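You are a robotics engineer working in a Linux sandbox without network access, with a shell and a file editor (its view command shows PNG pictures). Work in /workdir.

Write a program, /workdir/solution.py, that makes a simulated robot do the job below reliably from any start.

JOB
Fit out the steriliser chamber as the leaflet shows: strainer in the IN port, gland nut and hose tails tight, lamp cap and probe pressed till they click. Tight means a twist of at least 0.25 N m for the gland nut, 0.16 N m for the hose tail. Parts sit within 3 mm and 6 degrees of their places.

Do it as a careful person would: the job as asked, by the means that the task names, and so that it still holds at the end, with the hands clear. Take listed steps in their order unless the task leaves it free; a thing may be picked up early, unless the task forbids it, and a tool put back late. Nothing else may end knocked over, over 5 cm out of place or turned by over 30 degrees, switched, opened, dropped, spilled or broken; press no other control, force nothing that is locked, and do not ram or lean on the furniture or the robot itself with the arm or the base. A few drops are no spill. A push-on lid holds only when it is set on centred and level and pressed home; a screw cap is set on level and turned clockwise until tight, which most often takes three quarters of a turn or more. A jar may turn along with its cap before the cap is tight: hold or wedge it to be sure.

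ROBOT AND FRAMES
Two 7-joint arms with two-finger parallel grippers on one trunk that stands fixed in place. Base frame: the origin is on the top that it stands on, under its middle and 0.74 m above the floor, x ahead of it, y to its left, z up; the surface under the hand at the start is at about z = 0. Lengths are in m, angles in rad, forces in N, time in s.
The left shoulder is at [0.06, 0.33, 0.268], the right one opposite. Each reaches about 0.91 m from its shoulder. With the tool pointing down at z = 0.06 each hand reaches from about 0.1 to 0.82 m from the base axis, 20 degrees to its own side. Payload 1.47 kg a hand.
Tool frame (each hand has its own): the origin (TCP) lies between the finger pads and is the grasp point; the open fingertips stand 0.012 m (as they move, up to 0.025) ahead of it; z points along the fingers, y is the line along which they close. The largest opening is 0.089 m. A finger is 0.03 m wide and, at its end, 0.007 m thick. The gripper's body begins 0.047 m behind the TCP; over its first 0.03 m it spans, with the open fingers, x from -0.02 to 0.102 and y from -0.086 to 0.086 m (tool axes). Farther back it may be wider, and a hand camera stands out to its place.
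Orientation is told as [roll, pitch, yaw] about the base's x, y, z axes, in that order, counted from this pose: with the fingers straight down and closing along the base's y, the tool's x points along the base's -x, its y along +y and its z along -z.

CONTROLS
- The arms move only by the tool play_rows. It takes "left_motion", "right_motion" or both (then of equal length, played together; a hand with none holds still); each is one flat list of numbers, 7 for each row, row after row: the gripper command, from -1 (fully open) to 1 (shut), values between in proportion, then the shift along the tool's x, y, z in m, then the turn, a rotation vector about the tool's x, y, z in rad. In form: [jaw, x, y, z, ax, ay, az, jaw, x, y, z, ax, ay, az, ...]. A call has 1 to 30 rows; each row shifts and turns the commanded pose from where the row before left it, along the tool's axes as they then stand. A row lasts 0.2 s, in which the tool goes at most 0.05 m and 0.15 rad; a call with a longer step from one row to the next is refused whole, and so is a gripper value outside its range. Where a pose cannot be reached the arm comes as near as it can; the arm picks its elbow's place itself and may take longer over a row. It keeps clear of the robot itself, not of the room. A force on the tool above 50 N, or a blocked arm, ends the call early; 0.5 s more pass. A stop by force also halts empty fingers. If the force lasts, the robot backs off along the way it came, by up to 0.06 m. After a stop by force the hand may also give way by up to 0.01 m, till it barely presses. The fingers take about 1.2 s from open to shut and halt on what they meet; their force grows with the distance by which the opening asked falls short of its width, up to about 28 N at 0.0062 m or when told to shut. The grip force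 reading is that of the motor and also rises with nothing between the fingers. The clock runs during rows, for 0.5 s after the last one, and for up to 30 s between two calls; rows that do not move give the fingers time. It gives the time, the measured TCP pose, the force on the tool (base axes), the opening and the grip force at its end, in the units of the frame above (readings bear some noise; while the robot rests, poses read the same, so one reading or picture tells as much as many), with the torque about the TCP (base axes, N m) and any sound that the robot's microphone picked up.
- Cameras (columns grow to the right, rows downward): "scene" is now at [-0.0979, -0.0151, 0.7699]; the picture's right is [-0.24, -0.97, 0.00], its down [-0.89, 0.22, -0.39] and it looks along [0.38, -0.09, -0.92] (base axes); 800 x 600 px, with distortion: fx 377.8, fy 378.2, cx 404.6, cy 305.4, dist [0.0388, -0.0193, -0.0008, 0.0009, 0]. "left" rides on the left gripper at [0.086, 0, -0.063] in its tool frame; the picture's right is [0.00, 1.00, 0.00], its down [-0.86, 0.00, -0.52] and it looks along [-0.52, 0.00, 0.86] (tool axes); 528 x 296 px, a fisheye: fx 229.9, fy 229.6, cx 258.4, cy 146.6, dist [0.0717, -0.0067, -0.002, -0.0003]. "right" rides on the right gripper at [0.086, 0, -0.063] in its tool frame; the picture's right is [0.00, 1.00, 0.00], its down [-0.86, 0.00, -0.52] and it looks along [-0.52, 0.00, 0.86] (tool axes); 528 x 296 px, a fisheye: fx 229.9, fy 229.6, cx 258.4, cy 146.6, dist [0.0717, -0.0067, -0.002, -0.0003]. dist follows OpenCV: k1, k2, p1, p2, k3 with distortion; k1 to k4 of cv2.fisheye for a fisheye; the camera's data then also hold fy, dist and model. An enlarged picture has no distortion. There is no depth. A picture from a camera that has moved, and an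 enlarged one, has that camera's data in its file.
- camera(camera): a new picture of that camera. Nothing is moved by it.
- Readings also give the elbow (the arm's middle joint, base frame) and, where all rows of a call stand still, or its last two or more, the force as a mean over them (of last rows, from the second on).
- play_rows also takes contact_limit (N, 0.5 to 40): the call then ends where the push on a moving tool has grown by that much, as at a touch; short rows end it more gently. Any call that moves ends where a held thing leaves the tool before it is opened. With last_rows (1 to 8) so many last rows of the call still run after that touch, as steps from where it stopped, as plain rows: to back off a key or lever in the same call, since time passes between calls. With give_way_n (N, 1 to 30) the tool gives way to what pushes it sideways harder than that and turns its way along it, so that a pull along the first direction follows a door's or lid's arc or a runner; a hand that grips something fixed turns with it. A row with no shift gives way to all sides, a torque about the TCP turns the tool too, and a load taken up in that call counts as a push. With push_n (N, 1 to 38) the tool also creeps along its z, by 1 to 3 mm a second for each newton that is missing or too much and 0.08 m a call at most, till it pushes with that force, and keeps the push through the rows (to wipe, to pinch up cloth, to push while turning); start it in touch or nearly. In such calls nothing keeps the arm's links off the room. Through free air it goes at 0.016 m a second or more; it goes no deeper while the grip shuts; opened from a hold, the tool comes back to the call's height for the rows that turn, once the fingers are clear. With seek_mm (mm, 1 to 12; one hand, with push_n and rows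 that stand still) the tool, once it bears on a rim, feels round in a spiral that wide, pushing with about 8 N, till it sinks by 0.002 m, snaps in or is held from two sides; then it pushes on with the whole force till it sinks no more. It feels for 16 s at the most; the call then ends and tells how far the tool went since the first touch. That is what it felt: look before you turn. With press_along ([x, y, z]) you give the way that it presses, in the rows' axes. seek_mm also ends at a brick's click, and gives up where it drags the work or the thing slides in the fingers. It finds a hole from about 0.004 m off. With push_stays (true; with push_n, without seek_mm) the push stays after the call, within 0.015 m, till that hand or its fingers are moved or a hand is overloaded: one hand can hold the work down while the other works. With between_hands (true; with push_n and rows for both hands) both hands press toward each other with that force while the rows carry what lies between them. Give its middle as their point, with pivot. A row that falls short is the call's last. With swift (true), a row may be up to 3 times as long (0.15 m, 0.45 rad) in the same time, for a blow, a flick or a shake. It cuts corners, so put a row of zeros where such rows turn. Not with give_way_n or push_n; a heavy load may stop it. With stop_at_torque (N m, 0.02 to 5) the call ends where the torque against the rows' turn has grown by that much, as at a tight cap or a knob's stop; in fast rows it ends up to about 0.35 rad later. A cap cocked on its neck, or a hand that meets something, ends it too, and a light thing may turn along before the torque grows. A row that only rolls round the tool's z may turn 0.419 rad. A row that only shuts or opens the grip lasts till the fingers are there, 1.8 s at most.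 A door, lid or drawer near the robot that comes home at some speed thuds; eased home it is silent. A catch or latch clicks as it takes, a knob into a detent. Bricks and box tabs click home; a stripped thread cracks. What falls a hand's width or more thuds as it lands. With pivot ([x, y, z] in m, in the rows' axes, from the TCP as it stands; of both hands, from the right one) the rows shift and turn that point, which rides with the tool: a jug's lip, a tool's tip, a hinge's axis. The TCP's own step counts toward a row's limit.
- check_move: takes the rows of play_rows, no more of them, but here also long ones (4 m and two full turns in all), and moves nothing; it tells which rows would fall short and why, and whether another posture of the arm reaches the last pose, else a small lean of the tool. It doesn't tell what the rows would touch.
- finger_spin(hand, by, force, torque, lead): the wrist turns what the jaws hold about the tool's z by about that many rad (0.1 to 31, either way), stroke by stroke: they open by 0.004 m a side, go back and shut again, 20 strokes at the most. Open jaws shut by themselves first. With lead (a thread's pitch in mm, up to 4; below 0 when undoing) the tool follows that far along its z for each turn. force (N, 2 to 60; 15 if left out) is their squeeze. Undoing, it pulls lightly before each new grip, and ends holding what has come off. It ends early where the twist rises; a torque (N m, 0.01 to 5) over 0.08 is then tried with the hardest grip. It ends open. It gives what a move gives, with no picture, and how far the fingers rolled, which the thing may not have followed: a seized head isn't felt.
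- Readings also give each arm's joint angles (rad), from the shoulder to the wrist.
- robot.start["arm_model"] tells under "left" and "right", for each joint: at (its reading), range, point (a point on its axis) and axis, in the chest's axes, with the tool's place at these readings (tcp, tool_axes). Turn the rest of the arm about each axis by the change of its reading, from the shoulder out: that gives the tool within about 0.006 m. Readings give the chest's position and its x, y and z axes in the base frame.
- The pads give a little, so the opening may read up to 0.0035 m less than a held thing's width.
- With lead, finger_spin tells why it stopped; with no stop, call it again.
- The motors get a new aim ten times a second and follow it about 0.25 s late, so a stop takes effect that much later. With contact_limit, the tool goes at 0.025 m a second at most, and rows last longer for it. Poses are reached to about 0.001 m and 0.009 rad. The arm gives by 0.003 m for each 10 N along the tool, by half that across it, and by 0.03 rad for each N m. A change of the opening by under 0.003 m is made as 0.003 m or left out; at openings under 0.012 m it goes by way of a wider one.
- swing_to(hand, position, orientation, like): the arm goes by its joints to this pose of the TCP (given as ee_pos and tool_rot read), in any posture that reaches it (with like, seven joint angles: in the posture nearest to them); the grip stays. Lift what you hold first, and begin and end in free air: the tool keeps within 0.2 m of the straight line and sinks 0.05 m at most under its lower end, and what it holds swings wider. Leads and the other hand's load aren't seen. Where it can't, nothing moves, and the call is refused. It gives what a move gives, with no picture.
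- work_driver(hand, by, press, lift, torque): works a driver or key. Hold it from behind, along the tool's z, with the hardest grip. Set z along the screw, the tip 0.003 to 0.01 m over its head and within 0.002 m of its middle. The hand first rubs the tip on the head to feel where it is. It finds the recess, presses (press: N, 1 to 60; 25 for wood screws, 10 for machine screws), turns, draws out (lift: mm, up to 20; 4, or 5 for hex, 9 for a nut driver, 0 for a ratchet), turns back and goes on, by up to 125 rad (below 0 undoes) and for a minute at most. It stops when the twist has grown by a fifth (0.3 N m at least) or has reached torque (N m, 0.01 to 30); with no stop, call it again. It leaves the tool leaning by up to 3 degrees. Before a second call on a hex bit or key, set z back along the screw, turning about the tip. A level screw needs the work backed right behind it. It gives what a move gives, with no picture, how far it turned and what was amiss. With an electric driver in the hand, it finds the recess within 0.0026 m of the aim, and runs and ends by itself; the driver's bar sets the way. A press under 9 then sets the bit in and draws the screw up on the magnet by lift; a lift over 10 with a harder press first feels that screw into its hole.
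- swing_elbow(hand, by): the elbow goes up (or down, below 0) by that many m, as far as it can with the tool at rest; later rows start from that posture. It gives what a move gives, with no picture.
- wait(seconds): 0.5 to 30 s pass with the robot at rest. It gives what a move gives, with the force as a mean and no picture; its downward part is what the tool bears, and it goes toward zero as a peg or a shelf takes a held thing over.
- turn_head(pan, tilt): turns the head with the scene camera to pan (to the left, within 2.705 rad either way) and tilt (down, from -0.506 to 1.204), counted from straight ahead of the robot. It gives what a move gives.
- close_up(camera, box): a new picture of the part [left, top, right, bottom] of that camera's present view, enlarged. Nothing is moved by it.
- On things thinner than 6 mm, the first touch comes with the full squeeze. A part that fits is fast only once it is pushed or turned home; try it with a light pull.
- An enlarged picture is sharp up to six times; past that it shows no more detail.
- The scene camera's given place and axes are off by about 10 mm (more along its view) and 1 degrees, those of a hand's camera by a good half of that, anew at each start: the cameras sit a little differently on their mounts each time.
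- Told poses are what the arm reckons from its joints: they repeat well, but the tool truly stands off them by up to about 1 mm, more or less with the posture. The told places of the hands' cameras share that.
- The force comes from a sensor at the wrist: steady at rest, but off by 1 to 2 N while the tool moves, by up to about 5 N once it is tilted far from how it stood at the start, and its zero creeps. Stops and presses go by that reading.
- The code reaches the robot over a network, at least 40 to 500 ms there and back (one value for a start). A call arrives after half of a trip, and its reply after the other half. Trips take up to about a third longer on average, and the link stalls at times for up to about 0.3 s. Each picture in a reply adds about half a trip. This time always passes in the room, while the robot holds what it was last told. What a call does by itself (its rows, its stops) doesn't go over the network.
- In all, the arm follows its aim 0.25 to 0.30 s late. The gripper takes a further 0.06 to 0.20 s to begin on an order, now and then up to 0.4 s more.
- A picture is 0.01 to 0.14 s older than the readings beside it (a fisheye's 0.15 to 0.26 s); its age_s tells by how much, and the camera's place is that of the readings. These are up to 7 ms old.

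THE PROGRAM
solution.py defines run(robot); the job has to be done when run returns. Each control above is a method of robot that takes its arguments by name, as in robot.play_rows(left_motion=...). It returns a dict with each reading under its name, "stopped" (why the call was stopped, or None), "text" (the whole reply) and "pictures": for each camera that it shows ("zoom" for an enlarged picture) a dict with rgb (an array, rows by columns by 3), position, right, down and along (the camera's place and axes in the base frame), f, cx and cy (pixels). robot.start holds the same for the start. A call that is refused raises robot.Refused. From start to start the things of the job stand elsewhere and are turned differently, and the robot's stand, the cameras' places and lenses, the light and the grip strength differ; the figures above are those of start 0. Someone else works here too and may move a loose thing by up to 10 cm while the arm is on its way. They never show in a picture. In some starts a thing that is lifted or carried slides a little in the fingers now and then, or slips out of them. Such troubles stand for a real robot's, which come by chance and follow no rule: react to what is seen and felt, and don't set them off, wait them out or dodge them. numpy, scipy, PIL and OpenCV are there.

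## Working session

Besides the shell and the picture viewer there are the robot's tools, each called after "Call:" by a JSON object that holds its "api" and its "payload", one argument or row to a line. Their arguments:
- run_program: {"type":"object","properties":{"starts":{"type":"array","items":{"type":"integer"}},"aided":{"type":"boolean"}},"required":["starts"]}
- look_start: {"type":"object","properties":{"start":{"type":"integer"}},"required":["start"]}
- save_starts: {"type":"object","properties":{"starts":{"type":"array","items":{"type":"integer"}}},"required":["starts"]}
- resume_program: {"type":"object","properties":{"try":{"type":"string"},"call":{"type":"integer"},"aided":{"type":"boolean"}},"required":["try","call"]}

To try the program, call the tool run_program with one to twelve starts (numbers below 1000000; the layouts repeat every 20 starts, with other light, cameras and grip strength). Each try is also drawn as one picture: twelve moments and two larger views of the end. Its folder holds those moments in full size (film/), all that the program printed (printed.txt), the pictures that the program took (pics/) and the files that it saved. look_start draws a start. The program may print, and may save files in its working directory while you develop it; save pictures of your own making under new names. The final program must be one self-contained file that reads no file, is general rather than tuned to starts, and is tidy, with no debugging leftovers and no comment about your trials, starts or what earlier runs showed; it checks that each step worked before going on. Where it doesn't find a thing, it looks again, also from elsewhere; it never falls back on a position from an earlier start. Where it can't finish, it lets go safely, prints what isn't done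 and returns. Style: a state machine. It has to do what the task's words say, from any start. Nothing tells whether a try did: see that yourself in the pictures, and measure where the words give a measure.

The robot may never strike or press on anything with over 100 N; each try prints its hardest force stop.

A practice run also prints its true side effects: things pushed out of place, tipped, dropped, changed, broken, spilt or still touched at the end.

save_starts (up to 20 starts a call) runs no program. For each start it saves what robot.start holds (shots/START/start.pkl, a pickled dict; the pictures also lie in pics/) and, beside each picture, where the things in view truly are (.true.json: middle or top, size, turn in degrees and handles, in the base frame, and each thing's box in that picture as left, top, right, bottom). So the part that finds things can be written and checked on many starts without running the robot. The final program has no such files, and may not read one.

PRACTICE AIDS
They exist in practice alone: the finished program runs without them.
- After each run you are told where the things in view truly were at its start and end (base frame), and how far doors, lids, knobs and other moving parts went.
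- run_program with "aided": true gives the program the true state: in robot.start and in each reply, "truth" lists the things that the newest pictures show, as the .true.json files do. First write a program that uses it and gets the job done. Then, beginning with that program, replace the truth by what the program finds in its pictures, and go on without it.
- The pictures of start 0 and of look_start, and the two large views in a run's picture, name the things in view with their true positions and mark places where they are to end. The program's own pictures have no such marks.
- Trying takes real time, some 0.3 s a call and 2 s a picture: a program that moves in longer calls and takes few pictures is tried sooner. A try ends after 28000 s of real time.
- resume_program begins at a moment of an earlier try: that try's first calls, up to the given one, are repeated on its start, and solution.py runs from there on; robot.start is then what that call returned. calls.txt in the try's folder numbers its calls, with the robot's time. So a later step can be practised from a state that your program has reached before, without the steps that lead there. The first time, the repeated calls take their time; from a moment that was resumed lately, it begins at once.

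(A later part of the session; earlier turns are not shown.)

```bash
cd /workdir; ls; wc -l src/*; cat mk.sh; cat src/k_hands.py
```

```text
dev
last.sh
lg.sh
lg2.sh
mk.sh
pics
runs
shots
solution.py
src
st.sh
start0
    83 src/a_geom.py
    58 src/b_kin.py
   150 src/c_shapes.py
   210 src/d_models.py
   226 src/e_vision.py
   203 src/f_rig.py
   221 src/g_world.py
   294 src/h_plan.py
   256 src/i_eyes.py
   197 src/j_scout.py
   323 src/k_hands.py
   222 src/l_job.py
  2443 total
#!/bin/bash
cd /workdir; cat src/[a-y]_*.py dev/harness.py "$@" > solution.py; python3 -c "import ast;ast.parse(open('solution.py').read())" && wc -l solution.py


# ---------------------------------------------------------------- what the hands do

STILL = [np.zeros(6)] * 2
STROKE = 2.85       # the most that a part is turned with one grip


def feel_to(arm, goal, limit=4.0, step=0.0015):
    """Goes slowly to the goal; tells whether it touched something on the way."""
    stopped = arm.glide(goal, step=step, contact_limit=limit)
    if stopped and "left the tool" in stopped:
        raise Setback(f"the {arm.hand} hand lost what it held")
    return bool(stopped)


def lower(arm, depth, limit=4.0, step=0.0015):
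    return depth > 0 and feel_to(arm, shifted(arm.aim, -UP * depth), limit, step)


def rise(arm, height):
    arm.move(shifted(arm.aim, UP * height))


def reach_for(arm, tool, kind):
    """Goes slowly to a pose at a part; a touch at the very end is the surface that the part rests on."""
    if feel_to(arm, tool, step=0.003):
        if not same_pose(arm.aim, tool, 0.002, 0.1):
            raise Setback(f"the fingers met something on the way to the {kind.name}")
        rise(arm, 0.001)


def close_on(arm, kind, span):
    arm.grip(span - kind.squeeze)
    if kind is not SEAL and abs(arm.width - span) > 0.0035:
        raise Setback(f"the fingers did not close on the {kind.name}")


def foot_of(arm):
    """The height of the held part's foot."""
    return (arm.tool @ arm.hold)[2, 3]


def upright_at(arm, foot):
    """The aim that stands the held part upright with its foot at the point."""
    held = arm.aim @ arm.hold
    return pose(foot, frame_along(held[:3, 2]).T @ held[:3, :3]) @ inverse(arm.hold)


def seek(arm):
    """Lets the arm feel round for the hole that the held part bears beside."""
    arm.play(STILL, push_n=8, seek_mm=4, press_along=(-UP @ arm.aim[:3, :3]).tolist())
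    arm.aim = arm.tool


def tighten(arm, idle, torque):
    """Turns the gripped part on by small steps; tells whether its twist reached the torque and stayed there."""
    for steps in range(16):
        arm.glide(arm.aim @ pose(np.zeros(3), about_z(0.03)))
        if arm.twist - idle >= torque:
            arm.rig.settle()
            if arm.twist - idle >= 0.85 * torque:
                return True
        if steps > 6 and arm.twist - idle < 0.07:
            break
    return False


class Hands:
    def __init__(self, world, planner, eyes):
        self.world, self.planner, self.eyes = world, planner, eyes

    def approach(self, part, plan):
        """Goes to the part and looks at it and its neighbours; tells whether the planned grip still suits."""
        arm, expected = plan.arm, part.frame
        self.world.park(self.world.rig.other(arm))
        arm.grip(plan.opening)
        self.world.travel(arm, plan.take.above, plan.take.joints)
        if not self.eyes.locate(arm, part):
            raise Setback(f"the {part.kind.name} is not where it was")
        for other in self.world.parts:
            loose = other is not part and not other.fitted and other.frame is not None and not other.in_block
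            if loose and length(other.middle - part.middle) < 0.08:
                self.eyes.locate(arm, other, 0.01)
        planned = plan.take.tool
        tool = part.frame @ inverse(expected) @ planned
        for trial, distance, angle in ((tool, 0.025, 0.3), (planned, 0.0015, 0.08)):
            reach = same_pose(tool, planned, distance, angle) and self.planner.best(
                arm, trial[None], plan.opening, self.planner.lift_for(part), part)
            if reach and reach.cost < plan.take.cost + 0.8:
                plan.take = reach
                return True
        return False

    def take(self, part, plan):
        arm, kind, reach = plan.arm, part.kind, plan.take
        arm.move(reach.above)
        reach_for(arm, reach.tool, kind)
        if kind is SEAL and part.upright:
            arm.grip(kind.width + 0.008)
            if lower(arm, 0.006, 2.5, 0.0007):
                rise(arm, 0.0012)
        close_on(arm, kind, kind.span(plan.grasp))
        arm.part, arm.hold = part, inverse(plan.grasp)
        arm.move(reach.above, step=0.012)
        self.make_sure(arm)

    def shove(self, part, plan):
        arm, reach = plan.arm, plan.take
        arm.move(reach.above)
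        reach_for(arm, reach.tool, part.kind)
        begin = arm.aim
        feel_to(arm, shifted(begin, plan.shove), 6, 0.003)
        frame = shifted(part.frame, (arm.aim - begin)[:3, 3])
        part.frame = part.kind.settled(frame, self.world.floor(part.kind.middle(frame)))
        feel_to(arm, begin, 6, 0.005)
        arm.move(reach.above, step=0.012)

    @staticmethod
    def make_sure(arm):
        if not arm.holding:
            raise Setback(f"the {arm.part.kind.name} is not in the hand")

    def carry(self, arm, reach):
        self.world.travel(arm, reach.above, reach.joints)
        self.make_sure(arm)

    @staticmethod
    def let_go(arm):
        part, arm.part = arm.part, None
        part.frame = arm.tool @ arm.hold
        arm.grip(part.kind.span(inverse(arm.hold)) + 0.008)

    def set_down(self, arm, reach):
        """Lowers the held part from above the reach until it bears, and leaves it there."""
        part = arm.part
        near = shifted(reach.tool, 0.2 * (reach.above - reach.tool)[:3, 3])
        if feel_to(arm, near, step=0.003) and part.kind.hole:
            seek(arm)
        feel_to(arm, shifted(reach.tool, UP * -0.004), 2.5)
        self.let_go(arm)
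        part.frame = part.kind.settled(part.frame, max(part.kind.lowest(reach.tool @ arm.hold), 0))
        part.moves += 1
        arm.move(reach.above)

    def put_back(self, arm, plan):
        """Returns the held part to where it was taken from, or else to an open place, or else to whatever is below."""
        part = arm.part
        frames = [shifted(part.frame, (spot - part.middle) * [1, 1, 0]) for spot in self.planner.free_spots(part, 3)]
        reaches = [plan.take]
        if frames and not part.in_block:
            reaches.append(self.planner.best(arm, np.array(frames) @ plan.grasp, plan.opening, 0.05, part))
        for reach in filter(None, reaches):
            try:
                self.carry(arm, reach)
            except Unreachable:
                continue
            self.set_down(arm, reach)
            return
        lower(arm, part.kind.lowest(arm.aim @ arm.hold), step=0.003)

    def line_up(self, arm, step):
        """Brings the held part upright to just over its way in; returns where that begins."""
        for _ in range(3):
            mouth = self.eyes.measure(arm, step)
            goal = upright_at(arm, mouth + UP * 0.014)
            if same_pose(goal, arm.aim, 0.003, 0.02):
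                break
            arm.move(goal)
        arm.move(upright_at(arm, mouth + UP * 0.004))
        return mouth

    def insert(self, arm, step, deep):
        """Lowers the held part into its place until its foot is that deep or it bears; returns the place."""
        for _ in range(3):
            mouth = self.line_up(arm, step)
            over, inside = arm.aim, step.inside + mouth[2] - step.entry
            if step.kind is SEAL:
                lower(arm, foot_of(arm) - mouth[2] + 0.0005, 2.5, 0.0007)
                return mouth
            for _ in range(2):
                if lower(arm, foot_of(arm) - max(inside - 0.004, deep)) and foot_of(arm) > inside:
                    seek(arm)
                else:
                    break
            if foot_of(arm) < inside and length(((arm.tool @ arm.hold)[:3, 3] - mouth)[:2]) < 0.007:
                if not step.torque and not step.press:
                    if lower(arm, foot_of(arm) - deep - 0.006, 4, 0.003):
                        lower(arm, foot_of(arm) - deep - 0.006, 8)
                    lower(arm, foot_of(arm) - deep, 3)
                elif step.press:
                    lower(arm, foot_of(arm) - deep, 5)
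                return mouth
            arm.move(shifted(over, UP * 0.01), step=0.006)
            self.make_sure(arm)
        raise Setback(f"the {step.kind.name} does not go in")

    def window(self, arm, part, tool):
        """How far the tool can roll back and forth from this pose without touching anything."""
        rolls = np.arange(-60, 61) * 0.1
        joints = arm.chain.solve(tool, arm.joints)[0] + np.outer(rolls, np.eye(7)[6] * (arm.chain.axes[6] @ arm.chain.tool[:3, 2]))
        other = self.world.rig.other(arm)
        solids = self.world.things(part) + self.world.arm_solids(other, other.joints)
        tools = tool @ pose(np.zeros(3), about_z(rolls))
        tips, rest, links = self.world.clearance(arm, tools, joints, part.kind.width + 0.008, solids)
        free = (tips > 0) & (rest > 0.002) & (links > -0.005)
        free &= (joints[:, 6] > arm.chain.low[6] + 0.15) & (joints[:, 6] < arm.chain.high[6] - 0.15)
        free[60] = True
        runs = ndimage.label(free)[0]
        return rolls[runs == runs[60]][[0, -1]]

    def grip_in_place(self, arm, part):
        """Brings the open fingers round a part that stands in the chamber."""
        grasp, opening = grasp_frame(part.kind, part.frame, 0, None), part.kind.width + 0.008
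        reach_for(arm, self.hover(arm, part, grips_on(part.frame[None], grasp), opening, 0.04), part.kind)

    def screw(self, arm, step, part, place):
        """Turns a part that sits on its thread clockwise, stroke by stroke, until it is tight."""
        kind, lead = step.kind, step.pitch / (2 * np.pi)
        grasp = grasp_frame(kind, np.eye(4), 0, None)
        first_foot = foot_of(arm) if arm.part else part.frame[2, 3]
        yaw = yaw_of(arm.aim) + np.pi

        def tool_at(roll, foot):
            return pose([*place[:2], max(foot, step.home)], about_z(yaw - roll)) @ grasp
        low, high = self.window(arm, part, tool_at(0, step.home))
        if high - low < 0.5:
            raise Unreachable(f"the {arm.hand} hand has no room to turn the {kind.name}")
        roll, turned = 0.0, 0.0
        if arm.part:
            roll = turned = min(high, 1.5)
            axis = pose(place - UP * lead * roll, about_z(-roll)) @ pose(-place)
            if arm.glide(axis @ arm.aim, angle=0.1, stop_at_torque=0.12):
                roll = turned = wrap(yaw - yaw_of(arm.aim) - np.pi)
            self.let_go(arm)
        low = max(low, min(high, roll + 1.5) - STROKE)
        high = min(high, low + STROKE)
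        stiff = False
        for _ in range(int(40 / (high - low))):
            back = tool_at(low, first_foot - lead * turned)
            arm.move(arm.aim @ pose(np.zeros(3), about_z(wrap(yaw_of(arm.aim) - yaw_of(back)))), angle=0.35)
            arm.move(back)
            idle = arm.twist
            close_on(arm, kind, kind.width)
            if stiff:
                tight = tighten(arm, idle, step.torque)
                stiff = arm.twist - idle > 0.12
            else:
                goal = tool_at(high, first_foot - lead * (turned + high - low))
                tight, stiff = False, bool(arm.glide(goal, angle=0.1, stop_at_torque=0.12))
            turned += wrap(yaw - low - STROKE / 2 - yaw_of(arm.aim) - np.pi) + STROKE / 2
            D['turned'] = turned, arm.twist - idle, low, high
            arm.grip(kind.width + 0.008)
            if tight:
                return
        raise Setback(f"the {kind.name} does not get tight")

    def hover(self, arm, part, tools, opening, height):
        """Brings the fingers to that height over the handiest of the poses, which it returns."""
        reach = self.planner.best(arm, tools, opening, height + 0.01, part)
        if not reach:
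            raise Unreachable(f"the {arm.hand} hand cannot get at the {part.kind.name}")
        arm.grip(opening)
        self.world.travel(arm, reach.above, reach.joints)
        rise(arm, -0.01)
        return reach.tool

    def over_top(self, arm, step, part):
        """Brings the shut fingertips just over a part in the chamber; returns the tool's height with the part at home."""
        home = seat_of(step, arm.chamber)[:3, 3] + UP * (step.kind.height + fingertip(0))
        self.hover(arm, part, pose(home + UP * 0.001, [tool_rotation(yaw) for yaw in SPINS]), 0.0,
                   max(part.frame[2, 3] - step.home, 0) + 0.005)
        return home[2]

    def nudge_down(self, arm, step, part):
        """Pushes lightly on a part that has not slid all the way in."""
        home, over = self.over_top(arm, step, part), arm.aim
        if lower(arm, arm.aim[2, 3] - home, 4, 0.001):
            lower(arm, arm.aim[2, 3] - home, 8, 0.001)
        D['pressed'] = arm.tool[2, 3] - home, 0
        arm.move(shifted(over, UP * 0.01))

    def click_home(self, arm, step, part):
        """Presses the part down, harder and harder; tells whether it clicked, or else bears the hardest push at its depth.

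        The arm bends aside under the load, which would jam the part, so the aim follows any push from the side."""
        rig = self.world.rig
        home, over, idle, clicks = self.over_top(arm, step, part), arm.aim, arm.force, rig.clicks
        lower(arm, arm.aim[2, 3] - home, 5, 0.001)
        for _ in range(26):
            load = arm.force - idle
            if rig.clicks > clicks or load[2] > 45.5 or arm.tool[2, 3] < home - 0.003:
                break
            if arm.glide(shifted(arm.aim, vec(*0.0002 * load[:2], -np.clip(0.0003 * (48 - load[2]), 0.001, 0.0025)))):
                break
        done = rig.clicks > clicks or abs(arm.tool[2, 3] - home) < 0.0005
        D['pressed'] = arm.tool[2, 3] - home, rig.clicks - clicks
        arm.move(shifted(over, UP * 0.01), step=0.012)
        return done

    def ease_on(self, arm, step, part):
        """Wipes a seal that is caught on the sleeve's rim level and centred, or pushes one that is past the rim down."""
        lean, bearing = attitude(part.frame)
        high_side, rim = -vec(math.cos(bearing), math.sin(bearing), 0), apply(arm.chamber, UP[None] * step.entry)[0]
        caught = lean > 0.3 or part.middle[2] > rim[2]
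        opening = 0.0 if caught else SLEEVE.width + 0.003
        yaws = bearing + np.add.outer([0, np.pi], [0, -0.3, 0.3]).ravel() if lean > 0.1 else SPINS
        top = part.middle[2] + SEAL.radius * math.sin(lean) + SEAL.height / 2 * math.cos(lean) - rim[2]
        tools = pose(rim + UP * (fingertip(opening) + 0.001), [tool_rotation(yaw) for yaw in yaws])
        self.hover(arm, part, tools, opening, max(top, 0) + 0.002)
        if caught:
            drag = 0.0278 * (1 - math.cos(lean)) + 0.008 * math.sin(lean) + 0.0012
            turns = np.arange(1, 18) * 0.7
            circles = 0.0014 * np.minimum(turns / 4, 1)[:, None] * np.c_[np.sin(turns), np.cos(turns), 0 * turns]
            path = np.vstack([np.outer(np.linspace(0, drag, 11), high_side), drag * high_side + circles])
            arm.move(shifted(arm.aim, -0.002 * high_side))
            lower(arm, 0.006, 2, 0.001)
            arm.play([np.r_[shift @ arm.aim[:3, :3], 0, 0, 0] for shift in np.diff(path, axis=0)], push_n=3)
            arm.aim = arm.tool
        else:
            lower(arm, arm.aim[2, 3] - fingertip(opening) - step.home - SEAL.height + 0.001, 5, 0.001)
        D['pressed'] = arm.tool[2, 3] - fingertip(opening), 0
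        rise(arm, 0.02)
```

```bash
cd /workdir; cat src/l_job.py
```

```text
# ---------------------------------------------------------------- the job

class State(enum.Enum):
    LOOK_ROUND = enum.auto()
    CALIBRATE = enum.auto()
    FIND_PARTS = enum.auto()
    CHOOSE = enum.auto()
    TAKE = enum.auto()
    SHOVE = enum.auto()
    SET_DOWN = enum.auto()
    INSERT = enum.auto()
    SCREW = enum.auto()
    PRESS = enum.auto()
    CHECK = enum.auto()
    RECOVER = enum.auto()
    LEAVE = enum.auto()
    DONE = enum.auto()


class Job:
    """The state machine: each state is the method of that name, and returns the next state."""

    PATIENCE = 14       # setbacks and new plans for one step of the leaflet

    def __init__(self, robot):
        self.rig = Rig(robot)
        self.world = World(self.rig)
        self.planner = Planner(self.world)
        self.eyes = Eyes(self.world, self.planner)
        self.scout = Scout(self.world, self.eyes)
        self.hands = Hands(self.world, self.planner, self.eyes)
        self.calibrated = False
        self.crowded = None     # parts to be moved away before the chamber is built up beside them
        self.plan = None        # how the part in work is to be moved
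        self.moving = None      # that part
        self.arm = None         # the arm that did the latest work
        self.place = None       # where the part of this step went in, once it is in the chamber
        self.finished = False   # whether it has since been tightened or has clicked
        self.tries = 0

    @property
    def index(self):
        return next((i for i, part in enumerate(self.world.parts) if not part.fitted), None)

    @property
    def step(self):
        return STEPS[self.index]

    @property
    def part(self):
        return self.world.parts[self.index]

    def run(self, state=State.LOOK_ROUND):
        while state is not State.DONE:
            try:
                state = getattr(self, state.name.lower())()
            except (Setback, self.rig.robot.Refused, ValueError) as setback:
                print(f"{state.name}: {setback}")
                self.learn_from(state, setback)
                self.tries += 1
                state = State.RECOVER
            except OutOfTime:
                print(f"{state.name}: the time is up")
                state = State.LEAVE
            if self.tries > self.PATIENCE and state is not State.DONE:
                state = State.LEAVE

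    def learn_from(self, state, setback):
        """Makes the planner shy of the pose at which something went wrong."""
        reach = {State.TAKE: "take", State.SHOVE: "take", State.SET_DOWN: "put", State.INSERT: "put"}.get(state)
        if reach:
            cost = 20 if isinstance(setback, Unreachable) else 0.7
            self.planner.shunned.append((self.plan.arm, getattr(self.plan, reach).tool, cost))
        elif state in (State.SCREW, State.PRESS) and isinstance(setback, Unreachable):
            self.arm = self.rig.other(self.arm)

    def look_round(self):
        self.scout.look_round()
        return State.CALIBRATE

    def calibrate(self):
        for arm in self.rig.arms:
            self.eyes.calibrate(arm)
            self.world.park(arm)
        self.scout.calibrate()
        self.calibrated = True
        return State.FIND_PARTS

    def find_parts(self):
        if self.scout.find_parts(self.part):
            return State.CHOOSE
        self.tries += 3
        if self.part.kind in self.world.dropped:
            self.place = seat_of(self.step, self.arm.chamber)[:3, 3]    # it may be in the chamber after all
        raise Setback(f"the {self.part.kind.name} is not to be found")

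    def choose(self):
        if self.index is None:
            return State.LEAVE
        if self.part.frame is None:
            return State.FIND_PARTS
        if self.crowded is None:
            self.crowded = [part for part in self.world.parts[self.index + 1:]
                            if part.frame is not None and not part.in_block and self.planner.hemmed_in(part)]
        self.plan = None
        while self.crowded and not self.plan:
            self.moving = self.crowded[-1]
            if self.moving.frame is not None and not self.moving.moves and self.tries < 6:
                self.plan = self.planner.plan(self.moving)
            if not self.plan:
                self.crowded.pop()
        if not self.plan:
            self.moving, self.plan = self.part, self.planner.plan(self.part, self.step)
        if not self.plan:
            self.tries += 2
            self.planner.shunned.clear()
            raise Setback(f"there is no way to take the {self.part.kind.name}")
        self.arm = self.plan.arm
        return State.TAKE

    def take(self):
        if not self.hands.approach(self.moving, self.plan):
            self.tries += 1
            return State.CHOOSE
        if self.plan.shove is not None:
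            return State.SHOVE
        self.hands.take(self.moving, self.plan)
        return State.INSERT if self.plan.target.fits else State.SET_DOWN

    def shove(self):
        self.tries += 1
        self.hands.shove(self.moving, self.plan)
        return State.CHOOSE

    def set_down(self):
        self.hands.carry(self.arm, self.plan.put)
        self.hands.set_down(self.arm, self.plan.put)
        self.tries += self.moving.moves > 2
        return State.CHOOSE

    def insert(self):
        clicks = self.rig.clicks
        self.hands.carry(self.arm, self.plan.put)
        self.place = self.hands.insert(self.arm, self.step, self.plan.target.frames[0, 2, 3])
        self.finished = self.step.press and self.rig.clicks > clicks
        if self.step.torque:
            return State.SCREW
        self.hands.let_go(self.arm)
        return State.CHECK

    def screw(self):
        if not self.arm.part:
            self.hands.grip_in_place(self.arm, self.part)
        self.hands.screw(self.arm, self.step, self.part, self.place)
        self.finished = True
        return State.CHECK

    def press(self):
        self.tries += 2
        if self.step.press:
            self.finished = self.hands.click_home(self.arm, self.step, self.part)
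        elif self.step.kind is SEAL:
            self.hands.ease_on(self.arm, self.step, self.part)
        else:
            self.hands.nudge_down(self.arm, self.step, self.part)
        return State.CHECK

    def check(self):
        step, part = self.step, self.part
        self.world.park(self.rig.other(self.arm))
        part.frame = self.eyes.inspect_round(self.arm, step)
        if part.frame is None:
            self.place = None
            self.world.dropped[part.kind] = seat_of(step, self.world.chamber)[:3, 3]
            raise Setback(f"the {part.kind.name} is not in its place")
        seated = part.frame[2, 3] < step.home + 0.0025 and attitude(part.frame)[0] < 0.1
        if step.torque and not (self.finished and seated):
            self.tries += 4 * self.finished
            return State.SCREW
        if not self.finished and (step.press or not seated):
            return State.PRESS
        part.fitted, part.frame = True, seat_of(step, self.world.chamber)
        self.world.dropped.pop(part.kind, None)
        self.place, self.finished, self.tries = None, False, 0
        return State.CHOOSE

    def recover(self):
        self.free_the_hands()
        if not self.calibrated:
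            return State.LOOK_ROUND
        return State.FIND_PARTS if self.place is None else State.CHECK

    def free_the_hands(self):
        """Leaves what is held where it is safe, and draws the fingers up and away."""
        for arm in self.rig.arms:
            if arm.part and not arm.holding:
                self.world.dropped[arm.part.kind] = arm.tool[:3, 3]
                arm.part.frame = arm.part = None
            if arm.part and self.place is None:
                self.hands.put_back(arm, self.plan)
            if arm.part:
                self.hands.let_go(arm)
            if arm.tool[2, 3] < 0.2:
                arm.grip(max(arm.opening, arm.width + 0.008))
                feel_to(arm, shifted(arm.aim, UP * 0.06), 10, 0.005)

    def leave(self):
        self.rig.deadline = np.inf
        for action in (self.free_the_hands, self.scout.clear_the_view):
            try:
                action()
            except (Setback, self.rig.robot.Refused) as setback:
                print(f"LEAVE: {setback}")
        undone = [step.name for step, part in zip(STEPS, self.world.parts) if not part.fitted]
        print("Not done: " + "; ".join(undone) if undone else "The chamber is fitted out.")
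        return State.DONE


def run(robot):
    Job(robot).run()
```

```bash
cd /workdir; cat src/f_rig.py src/g_world.py
```

```text
# ---------------------------------------------------------------- the robot

class Setback(Exception):
    """Something did not work; the step may be tried again."""


class Unreachable(Setback):
    """The arm did not get where it was sent."""


class OutOfTime(Exception):
    """The job has taken far longer than it should."""


class Rig:
    """The robot with its latest readings."""

    def __init__(self, robot):
        self.robot = robot
        self.readings = dict(robot.start)
        self.settled = True
        self.clicks = 0
        self.deadline = 3000.0              # by the robot's clock
        self.calibration = Calibration()    # of the scene camera
        self.overview = None
        self.arms = [Arm(self, hand) for hand in HANDS]

    def call(self, control, **arguments):
        if self.readings["time"] > self.deadline:
            raise OutOfTime
        reply = getattr(self.robot, control)(**arguments)
        self.readings.update(reply)
        self.clicks += any(sound in str(reply.get("heard")) for sound in ("snap", "click"))
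        if control in ("play_rows", "swing_to", "turn_head"):
            self.settled = False
        return reply

    def settle(self):
        if not self.settled:
            self.call("wait", seconds=0.5)
            self.settled = True

    def picture(self, camera, region=None):
        self.settle()
        if region is None:
            return self.call("camera", camera=camera)["pictures"][camera]
        return self.call("close_up", camera=camera, box=region)["pictures"]["zoom"]

    def look(self, points=None, margin=0.0):
        """A picture from the scene camera, enlarged round the points if there are any."""
        region = None
        if points is not None:
            region = region_round(View(self.overview, told_pose(self.overview), self.calibration), np.atleast_2d(points), margin)
        picture = self.picture("scene", region)
        if region is None:
            self.overview = picture
        return View(picture, told_pose(picture), self.calibration)

    def other(self, arm):
        return self.arms[arm is self.arms[0]]


def region_round(view, points, margin):
    """The part of a view that holds the points with a margin in m round them, or None."""
    pixels = view.project(points)
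    if not view.shows(pixels.mean(0), 4):
        return None
    border = margin * view.focal[0] / length(points - view.eye).min()
    half = max((np.ptp(pixels, axis=0) / 2 + border).max(), view.size[0] / 20)
    middle = (pixels.min(0) + pixels.max(0)) / 2
    return [int(v) for v in (*np.maximum(middle - half, 0), *np.minimum(middle + half, view.size))]


class Arm:
    """One arm with its hand, its camera and the pose that it was last told to take."""

    def __init__(self, rig, hand):
        self.rig, self.hand = rig, hand
        self.chain = Chain(hand, rig.readings)
        self.lens = rig.readings["pictures"][hand]
        self.calibration = Calibration()
        self.chamber = None     # the chamber's pose as this arm reckons it
        self.aim = self.tool
        self.opening = FULL_OPENING
        self.part = None        # what it holds
        self.hold = None        # that part's pose in the tool frame

    def reading(self, name):
        return np.array(self.rig.readings[f"{self.hand}_{name}"], float)

    @property
    def tool(self):
        return pose(self.reading("ee_pos"), Rotation.from_euler("xyz", self.reading("tool_rot")).as_matrix() @ FINGERS_DOWN)

    @property
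    def joints(self):
        return self.reading("joint angles")

    @property
    def width(self):
        return float(self.reading("grip_width"))

    @property
    def force(self):
        return self.reading("contact_force")

    @property
    def twist(self):
        """The torque with which a thing resists being turned clockwise, seen from above."""
        return float(self.reading("wrist_torque")[2])

    @property
    def holding(self):
        """Whether its part is still between the fingers; the soft seal shows only in their force."""
        if self.part.kind is SEAL:
            return self.reading("finger_force") > 1
        return self.width > self.part.kind.span(inverse(self.hold)) - 0.004

    def rows_to(self, goal, step, angle):
        """Rows that lead straight from the present aim to the goal."""
        shift = goal[:3, 3] - self.aim[:3, 3]
        rotvec = rotvec_of(self.aim[:3, :3].T @ goal[:3, :3])
        count = int(max(length(shift) / step, length(rotvec) / angle)) + 1
        return [np.r_[shift / count @ self.aim[:3, :3] @ turn(rotvec * i / count), rotvec / count] for i in range(count)]

    def motion(self, rows):
        jaw = float(np.clip(1 - 2 * self.opening / FULL_OPENING, -1, 1))
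        return {f"{self.hand}_motion": [float(value) for row in rows for value in (jaw, *row)]}

    def play(self, rows, **options):
        """Plays the rows; returns why they were stopped, or None."""
        for first in range(0, len(rows), 30):
            stopped = self.rig.call("play_rows", **self.motion(rows[first:first + 30]), **options)["stopped"]
            if stopped:
                return stopped
        return None

    def glide(self, goal, step=0.03, angle=0.12, **options):
        """Goes straight to the goal; returns why it was stopped short of it, or None."""
        begin = self.aim
        stopped = self.play(self.rows_to(goal, step, angle), **options)
        self.aim = goal
        if stopped and "measured" in stopped:
            self.aim = self.tool
        elif stopped:
            way = np.r_[goal[:3, 3] - begin[:3, 3], 0.05 * rotvec_of(goal[:3, :3] @ begin[:3, :3].T)]
            gone = np.r_[self.tool[:3, 3] - begin[:3, 3], 0.05 * rotvec_of(self.tool[:3, :3] @ begin[:3, :3].T)]
            way *= gone @ way / (way @ way + 1e-12)
            self.aim = pose(begin[:3, 3] + way[:3], turn(way[3:] / 0.05) @ begin[:3, :3])
        if not same_pose(self.aim, self.tool, 0.002 + 0.0008 * length(self.force), 0.04):
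            self.aim = self.tool
        return stopped

    def move(self, goal, **options):
        """Goes straight to the goal through free air."""
        for _ in range(2):
            stopped = self.glide(goal, **options)
            if stopped:
                raise Setback(f"the {self.hand} hand {stopped}")
            if self.aim is goal:
                return
        if not same_pose(goal, self.tool, 0.005, 0.06):
            raise Unreachable(f"the {self.hand} hand fell short")

    def can_glide(self, goal):
        reply = self.rig.call("check_move", **self.motion(self.rows_to(goal, 0.04, 0.4)))
        return "short by" not in reply["text"]

    def swing(self, goal, joints):
        orientation = Rotation.from_matrix(goal[:3, :3] @ FINGERS_DOWN).as_euler("xyz")
        try:
            stopped = self.rig.call("swing_to", hand=self.hand, position=goal[:3, 3].tolist(),
                                    orientation=orientation.tolist(), like=joints.tolist())["stopped"]
        except self.rig.robot.Refused as refusal:
            raise Unreachable(f"the {self.hand} arm cannot swing there: {refusal}")
        self.aim = goal
        if stopped or not same_pose(goal, self.tool, 0.01, 0.06):
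            self.aim = self.tool
            raise (Setback if stopped else Unreachable)(f"the {self.hand} arm's swing fell short: {stopped}")

    def grip(self, opening):
        opening = float(np.clip(opening, 0, FULL_OPENING))
        if abs(opening - self.opening) > 0.001:
            self.opening = opening
            self.play([np.zeros(6)])

    def look(self, points=None, margin=0.0):
        """A picture from the hand's camera, enlarged round the points if there are any."""
        region = None
        if points is not None:
            region = region_round(View(self.lens, self.aim @ CAMERA_MOUNT, self.calibration), np.atleast_2d(points), margin)
        picture = self.rig.picture(self.hand, region)
        tool = pose(self.tool[:3, 3], (told_pose(picture) @ inverse(CAMERA_MOUNT))[:3, :3])
        view = View(picture, tool @ CAMERA_MOUNT, self.calibration)
        view.tool = tool
        view.blockers = placed(finger_solids(self.width) + hand_solids(self.width)[:4], tool)
        return view


def same_pose(a, b, distance, angle):
    return length(a[:3, 3] - b[:3, 3]) < distance and length(rotvec_of(a[:3, :3] @ b[:3, :3].T)) < angle


# ---------------------------------------------------------------- the table and the ways across it

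LINK_RADII = (0.07, 0.07, 0.06, 0.05)
# Points of the hand, each with the distance that the robot keeps between it and the axis of the arm's foot.
HAND_POINTS = np.array([[0, 0, 0, 0.112], [0, 0, -0.1, 0.125], [0, 0, -0.2, 0.165], [0.092, 0, -0.08, 0.095],
                        [0, 0.06, -0.05, 0.095], [0, -0.06, -0.05, 0.095]])


@functools.cache
def hand_cloud(millimetres):
    """Points on the fingertips, and on the rest of the hand."""
    opening = millimetres / 1000
    tips = np.vstack([solid.skin(0.005) for solid in finger_solids(opening)])
    rest = np.vstack([solid.skin(0.014) for solid in hand_solids(opening) + CAMERA_SOLIDS])
    return tips[tips[:, 2] > -0.01], rest


def load_cloud(kind, hold):
    return apply(hold, np.vstack([solid.skin(0.008) for solid in kind.solids]))


def nearest(points, solids):
    """For each set of points, the least distance to any of the solids, told up to 0.03 m."""
    middles = points.mean(1)
    reach = length(points - middles[:, None]).max(1) + 0.03
    gaps = np.full(len(points), 0.03)
    for solid in solids:
        near = solid.distance(middles) < reach
        if near.any():
            gaps[near] = np.minimum(gaps[near], solid.distance(points[near]).min(1))
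    return gaps


class World:
    """Where things are, as far as they have been seen."""

    def __init__(self, rig):
        self.rig = rig
        self.chamber = self.leaflet = self.block = None
        self.scenery = []
        self.foreign = np.zeros((0, 3))     # places where there is no bare mat
        self.dropped = {}                   # where a kind of part was missed, until it is fitted
        self.parts = [Part(step.kind) for step in STEPS]
        self.stand = MAST + [s for arm in rig.arms for s in placed(ARM_FOOT, pose(arm.chain.shoulder * [1, 1, 0]))]

    def things(self, without=None):
        """All that stands on the table, but for one part."""
        solids = self.stand + self.scenery
        for shape, frame in [(CHAMBER, self.chamber), (LEAFLET, self.leaflet), (BLOCK, self.block),
                             *((part.kind.solids, part.frame) for part in self.parts if part is not without)]:
            if frame is not None:
                solids += placed(shape, frame)
        return solids

    def upright_things(self):
        """The fixed things that a loose part cannot lie on."""
        fitted = [solid for part in self.parts if part.fitted for solid in placed(part.kind.solids, part.frame)]
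        return self.stand + self.scenery + placed(LEAFLET, self.leaflet) + placed(CHAMBER[1:], self.chamber) + fitted

    def floor(self, spots):
        """The height of the surface at spots: that of the chamber's plate, of the block or of the table."""
        heights = 0 * spots[..., 2]
        for solid, frame in ((CHAMBER[0], self.chamber), (BLOCK[0], self.block)):
            if frame is not None:
                heights = heights + 2 * solid.half[2] * (solid.at(frame).distance(spots * [1, 1, 0] + UP * solid.half[2]) < 0)
        return heights

    def propped(self, kind, frame):
        """How a long part lies at this place and bearing; an edge may prop up one of its ends."""
        along, slopes = np.linspace(-0.5, 0.5, 41) * kind.height, np.linspace(-0.5, 0.5, 51)
        heights = (self.floor(kind.middle(frame) + np.outer(along, frame[:3, 2])) - np.outer(slopes, along)).max(1)
        slope = slopes[heights.argmin()]
        place = [*kind.middle(frame)[:2], heights.min() - abs(slope) * kind.height / 2]
        return kind.resting(place, LEVEL - math.atan(slope), attitude(frame)[1])

    @staticmethod
    def arm_solids(arm, joints):
        tools, points, _ = arm.chain.forward(joints)
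        corners = points[0, [1, 2, 3, 4, 6]]
        links = [rod(a - unit(b - a) * 0.04, b + unit(b - a) * 0.04, radius)
                 for a, b, radius in zip(corners[:-1], corners[1:], LINK_RADII)]
        return links + placed([box((-60, 112), (-90, 90), (-160, 25))], tools[0])

    def leeway(self, arm, corners, tools):
        """How much farther the arm stays from the other's shoulder and from its own foot than the robot demands."""
        corners = np.concatenate([corners[:, 2:], tools[:, None, :3, 3]], 1)
        points = np.linspace(corners[:, :-1], corners[:, 1:], 6, axis=1).reshape(len(tools), -1, 1, 3)
        shoulder = self.rig.other(arm).chain.shoulder
        across = length(points - np.linspace(shoulder, shoulder * [0.3, 0.8, 1] + UP * 0.18, 4)).min((1, 2)) - 0.205
        hand = apply(tools, HAND_POINTS[:, :3])
        demanded = HAND_POINTS[:, 3] - 0.014 * np.clip((0.053 - hand[..., 2]) / 0.025, 0, 1)
        foot = (length(hand[..., :2] - arm.chain.shoulder[:2]) - demanded).min(1)
        return np.minimum(np.minimum(across, foot), 0.03)

    @staticmethod
    def room_for_hand(tools, opening, solids, load=None):
        """The room left round the fingertips, and round the rest of the hand."""
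        tips, rest = hand_cloud(round(1000 * opening))
        tips, rest = apply(tools, tips if load is None else np.vstack([tips, load])), apply(tools, rest)
        return np.array([np.where(tips[..., 2].min(1) > 0.0003, nearest(tips, solids), -1),
                         np.minimum(nearest(rest, solids), rest[..., 2].min(1))])

    def clearance(self, arm, tools, joints, opening, solids, load=None, slack=0.0):
        """The room left round the fingertips, round the rest of the hand and round the links."""
        corners = arm.chain.forward(joints)[1][:, [1, 2, 3, 4, 6]]
        others = [s for s in solids if length(s.frame[:2, 3] - arm.chain.shoulder[:2]) > 0.09]
        links = self.leeway(arm, corners, tools) + slack
        for i, radius in enumerate(LINK_RADII):
            points = np.linspace(corners[:, i], corners[:, i + 1], 8, axis=1)
            gaps = [solid.distance(points).min(1) for solid in others] + [points[..., 2].min(1)]
            links = np.minimum(links, np.min(gaps, 0) - radius)
        return *self.room_for_hand(tools, opening, solids, load), links

    def route(self, arm, begin, end, opening, solids, load=None, barred=(), slack=0.0):
        """The quickest chain of (pose, posture) from begin to end that keeps well clear of the solids, or None.

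        With slack, it may use up that much of its leeway."""

        def room(postures):
            tools = arm.chain.forward(postures)[0]
            return np.min(self.clearance(arm, tools, postures, opening, solids, load, slack), 0)

        def free(first, last):
            postures = np.linspace(first, last, int(np.abs(last - first).max() / 0.05) + 3)
            gaps = room(postures)
            places = arm.chain.forward(postures)[0][:, :3, 3]
            from_ends = length(places[:, None] - places[[0, -1]])
            return (gaps >= np.minimum((gaps[[0, -1]] - 0.002 + 0.15 * from_ends).min(1), 0.018)).all()

        stops = [begin, end, *self.waypoints(arm, begin, end)]
        postures = np.array([posture for _, posture in stops])
        times = np.abs(postures[:, None] - postures).max(2) + 1.2
        times[2:][room(postures[2:]) < 0.015] = np.inf
        for leg in barred:
            times[np.ix_(*[np.abs(postures - posture).max(1) < 0.2 for posture in leg])] = np.inf
        tested = set()
        while True:
            total, before = dijkstra(times, indices=0, return_predecessors=True)
            if np.isinf(total[1]):
                return None
            path = [1]
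            while path[0]:
                path.insert(0, before[path[0]])
            for leg in zip(path[:-1], path[1:]):
                if leg not in tested and not free(*postures[list(leg)]):
                    times[leg] = np.inf
                    break
                tested.add(leg)
            else:
                return [stops[i] for i in path[1:]]

    @staticmethod
    def waypoints(arm, begin, end):
        """Poses above both ends of a journey, and postures with the hand drawn in."""
        stops = []
        for frame, posture in (begin, end):
            frames = shifted(frame, np.outer([0.04, 0.1, 0.18, 0.28], UP))
            solutions, margins = arm.chain.solve(frames, posture)
            stops += [stop for *stop, margin in zip(frames, solutions, margins) if margin > 0.02]
            lifted = posture - np.outer([0.15, 0.3], np.eye(7)[1])
            stops += zip(arm.chain.forward(lifted)[0], lifted)
        for share in (0, 0.5, 1):
            between = begin[1] + share * (end[1] - begin[1])
            for lean, elbow, wrist in ((-0.45, 2.3, 1.3), (-0.1, 1.7, 1.54)):
                posture = vec(between[0], lean, 0, elbow, 0, wrist, between[6])
                stops.append((arm.chain.forward(posture)[0][0], posture))
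        return stops

    def travel(self, arm, goal, joints):
        """Takes the arm to the goal by a free route, and by another where the robot refuses that."""
        other, barred = self.rig.other(arm), []
        solids = self.things(arm.part) + self.arm_solids(other, other.joints)
        load = arm.part and load_cloud(arm.part.kind, arm.hold)

        def way(*stops, slack=0.0):
            legs = [self.route(arm, begin, end, max(arm.opening, arm.width), solids, load, barred, slack)
                    for begin, end in zip(stops[:-1], stops[1:])]
            return sum(legs, []) if all(legs) else None
        while len(barred) < 3:
            here, there = (arm.aim, arm.joints), (goal, joints)
            stops = way(here, there) or way(here, self.parking(arm), there) or way(here, there, slack=0.015)
            if not stops:
                break
            try:
                for frame, posture in stops:
                    self.go(arm, frame, posture)
                return
            except Unreachable:
                barred.append((arm.joints, posture))
        raise Unreachable(f"no free way for the {arm.hand} arm")

    def go(self, arm, frame, posture):
        if np.abs(posture - arm.joints).max() < 0.7 and length((frame - arm.aim)[:2, 3]) < 0.015 and arm.can_glide(frame):
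            arm.move(frame)
            return
        for leg in self.legs(arm, arm.joints, posture)[:-1]:
            arm.swing(arm.chain.forward(leg)[0][0], leg)
        arm.swing(frame, posture)

    def legs(self, arm, first, last):
        """Cuts a swing that would bow far from the straight line, so that it runs as foreseen."""
        places = arm.chain.forward(np.linspace(first, last, 21))[0][:, :3, 3]
        bow = length(places - np.linspace(places[0], places[-1], 21)).max()
        if bow < 0.15 and places[:, 2].min() > places[[0, -1], 2].min() - 0.035:
            return [last]
        return self.legs(arm, first, (first + last) / 2) + self.legs(arm, (first + last) / 2, last)

    @staticmethod
    def parking(arm):
        """Out to the arm's own side, with its camera on the table round its foot."""
        bearing = arm.chain.side * 1.05
        frame = pose(arm.chain.shoulder + [0.36 * math.cos(bearing), 0.36 * math.sin(bearing), 0.05],
                     tool_rotation(bearing + np.pi))
        return frame, arm.chain.solve(frame)[0][0]

    def park(self, arm):
        frame, joints = self.parking(arm)
        if not same_pose(arm.aim, frame, 0.01, 0.1):
            self.travel(arm, frame, joints)
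```

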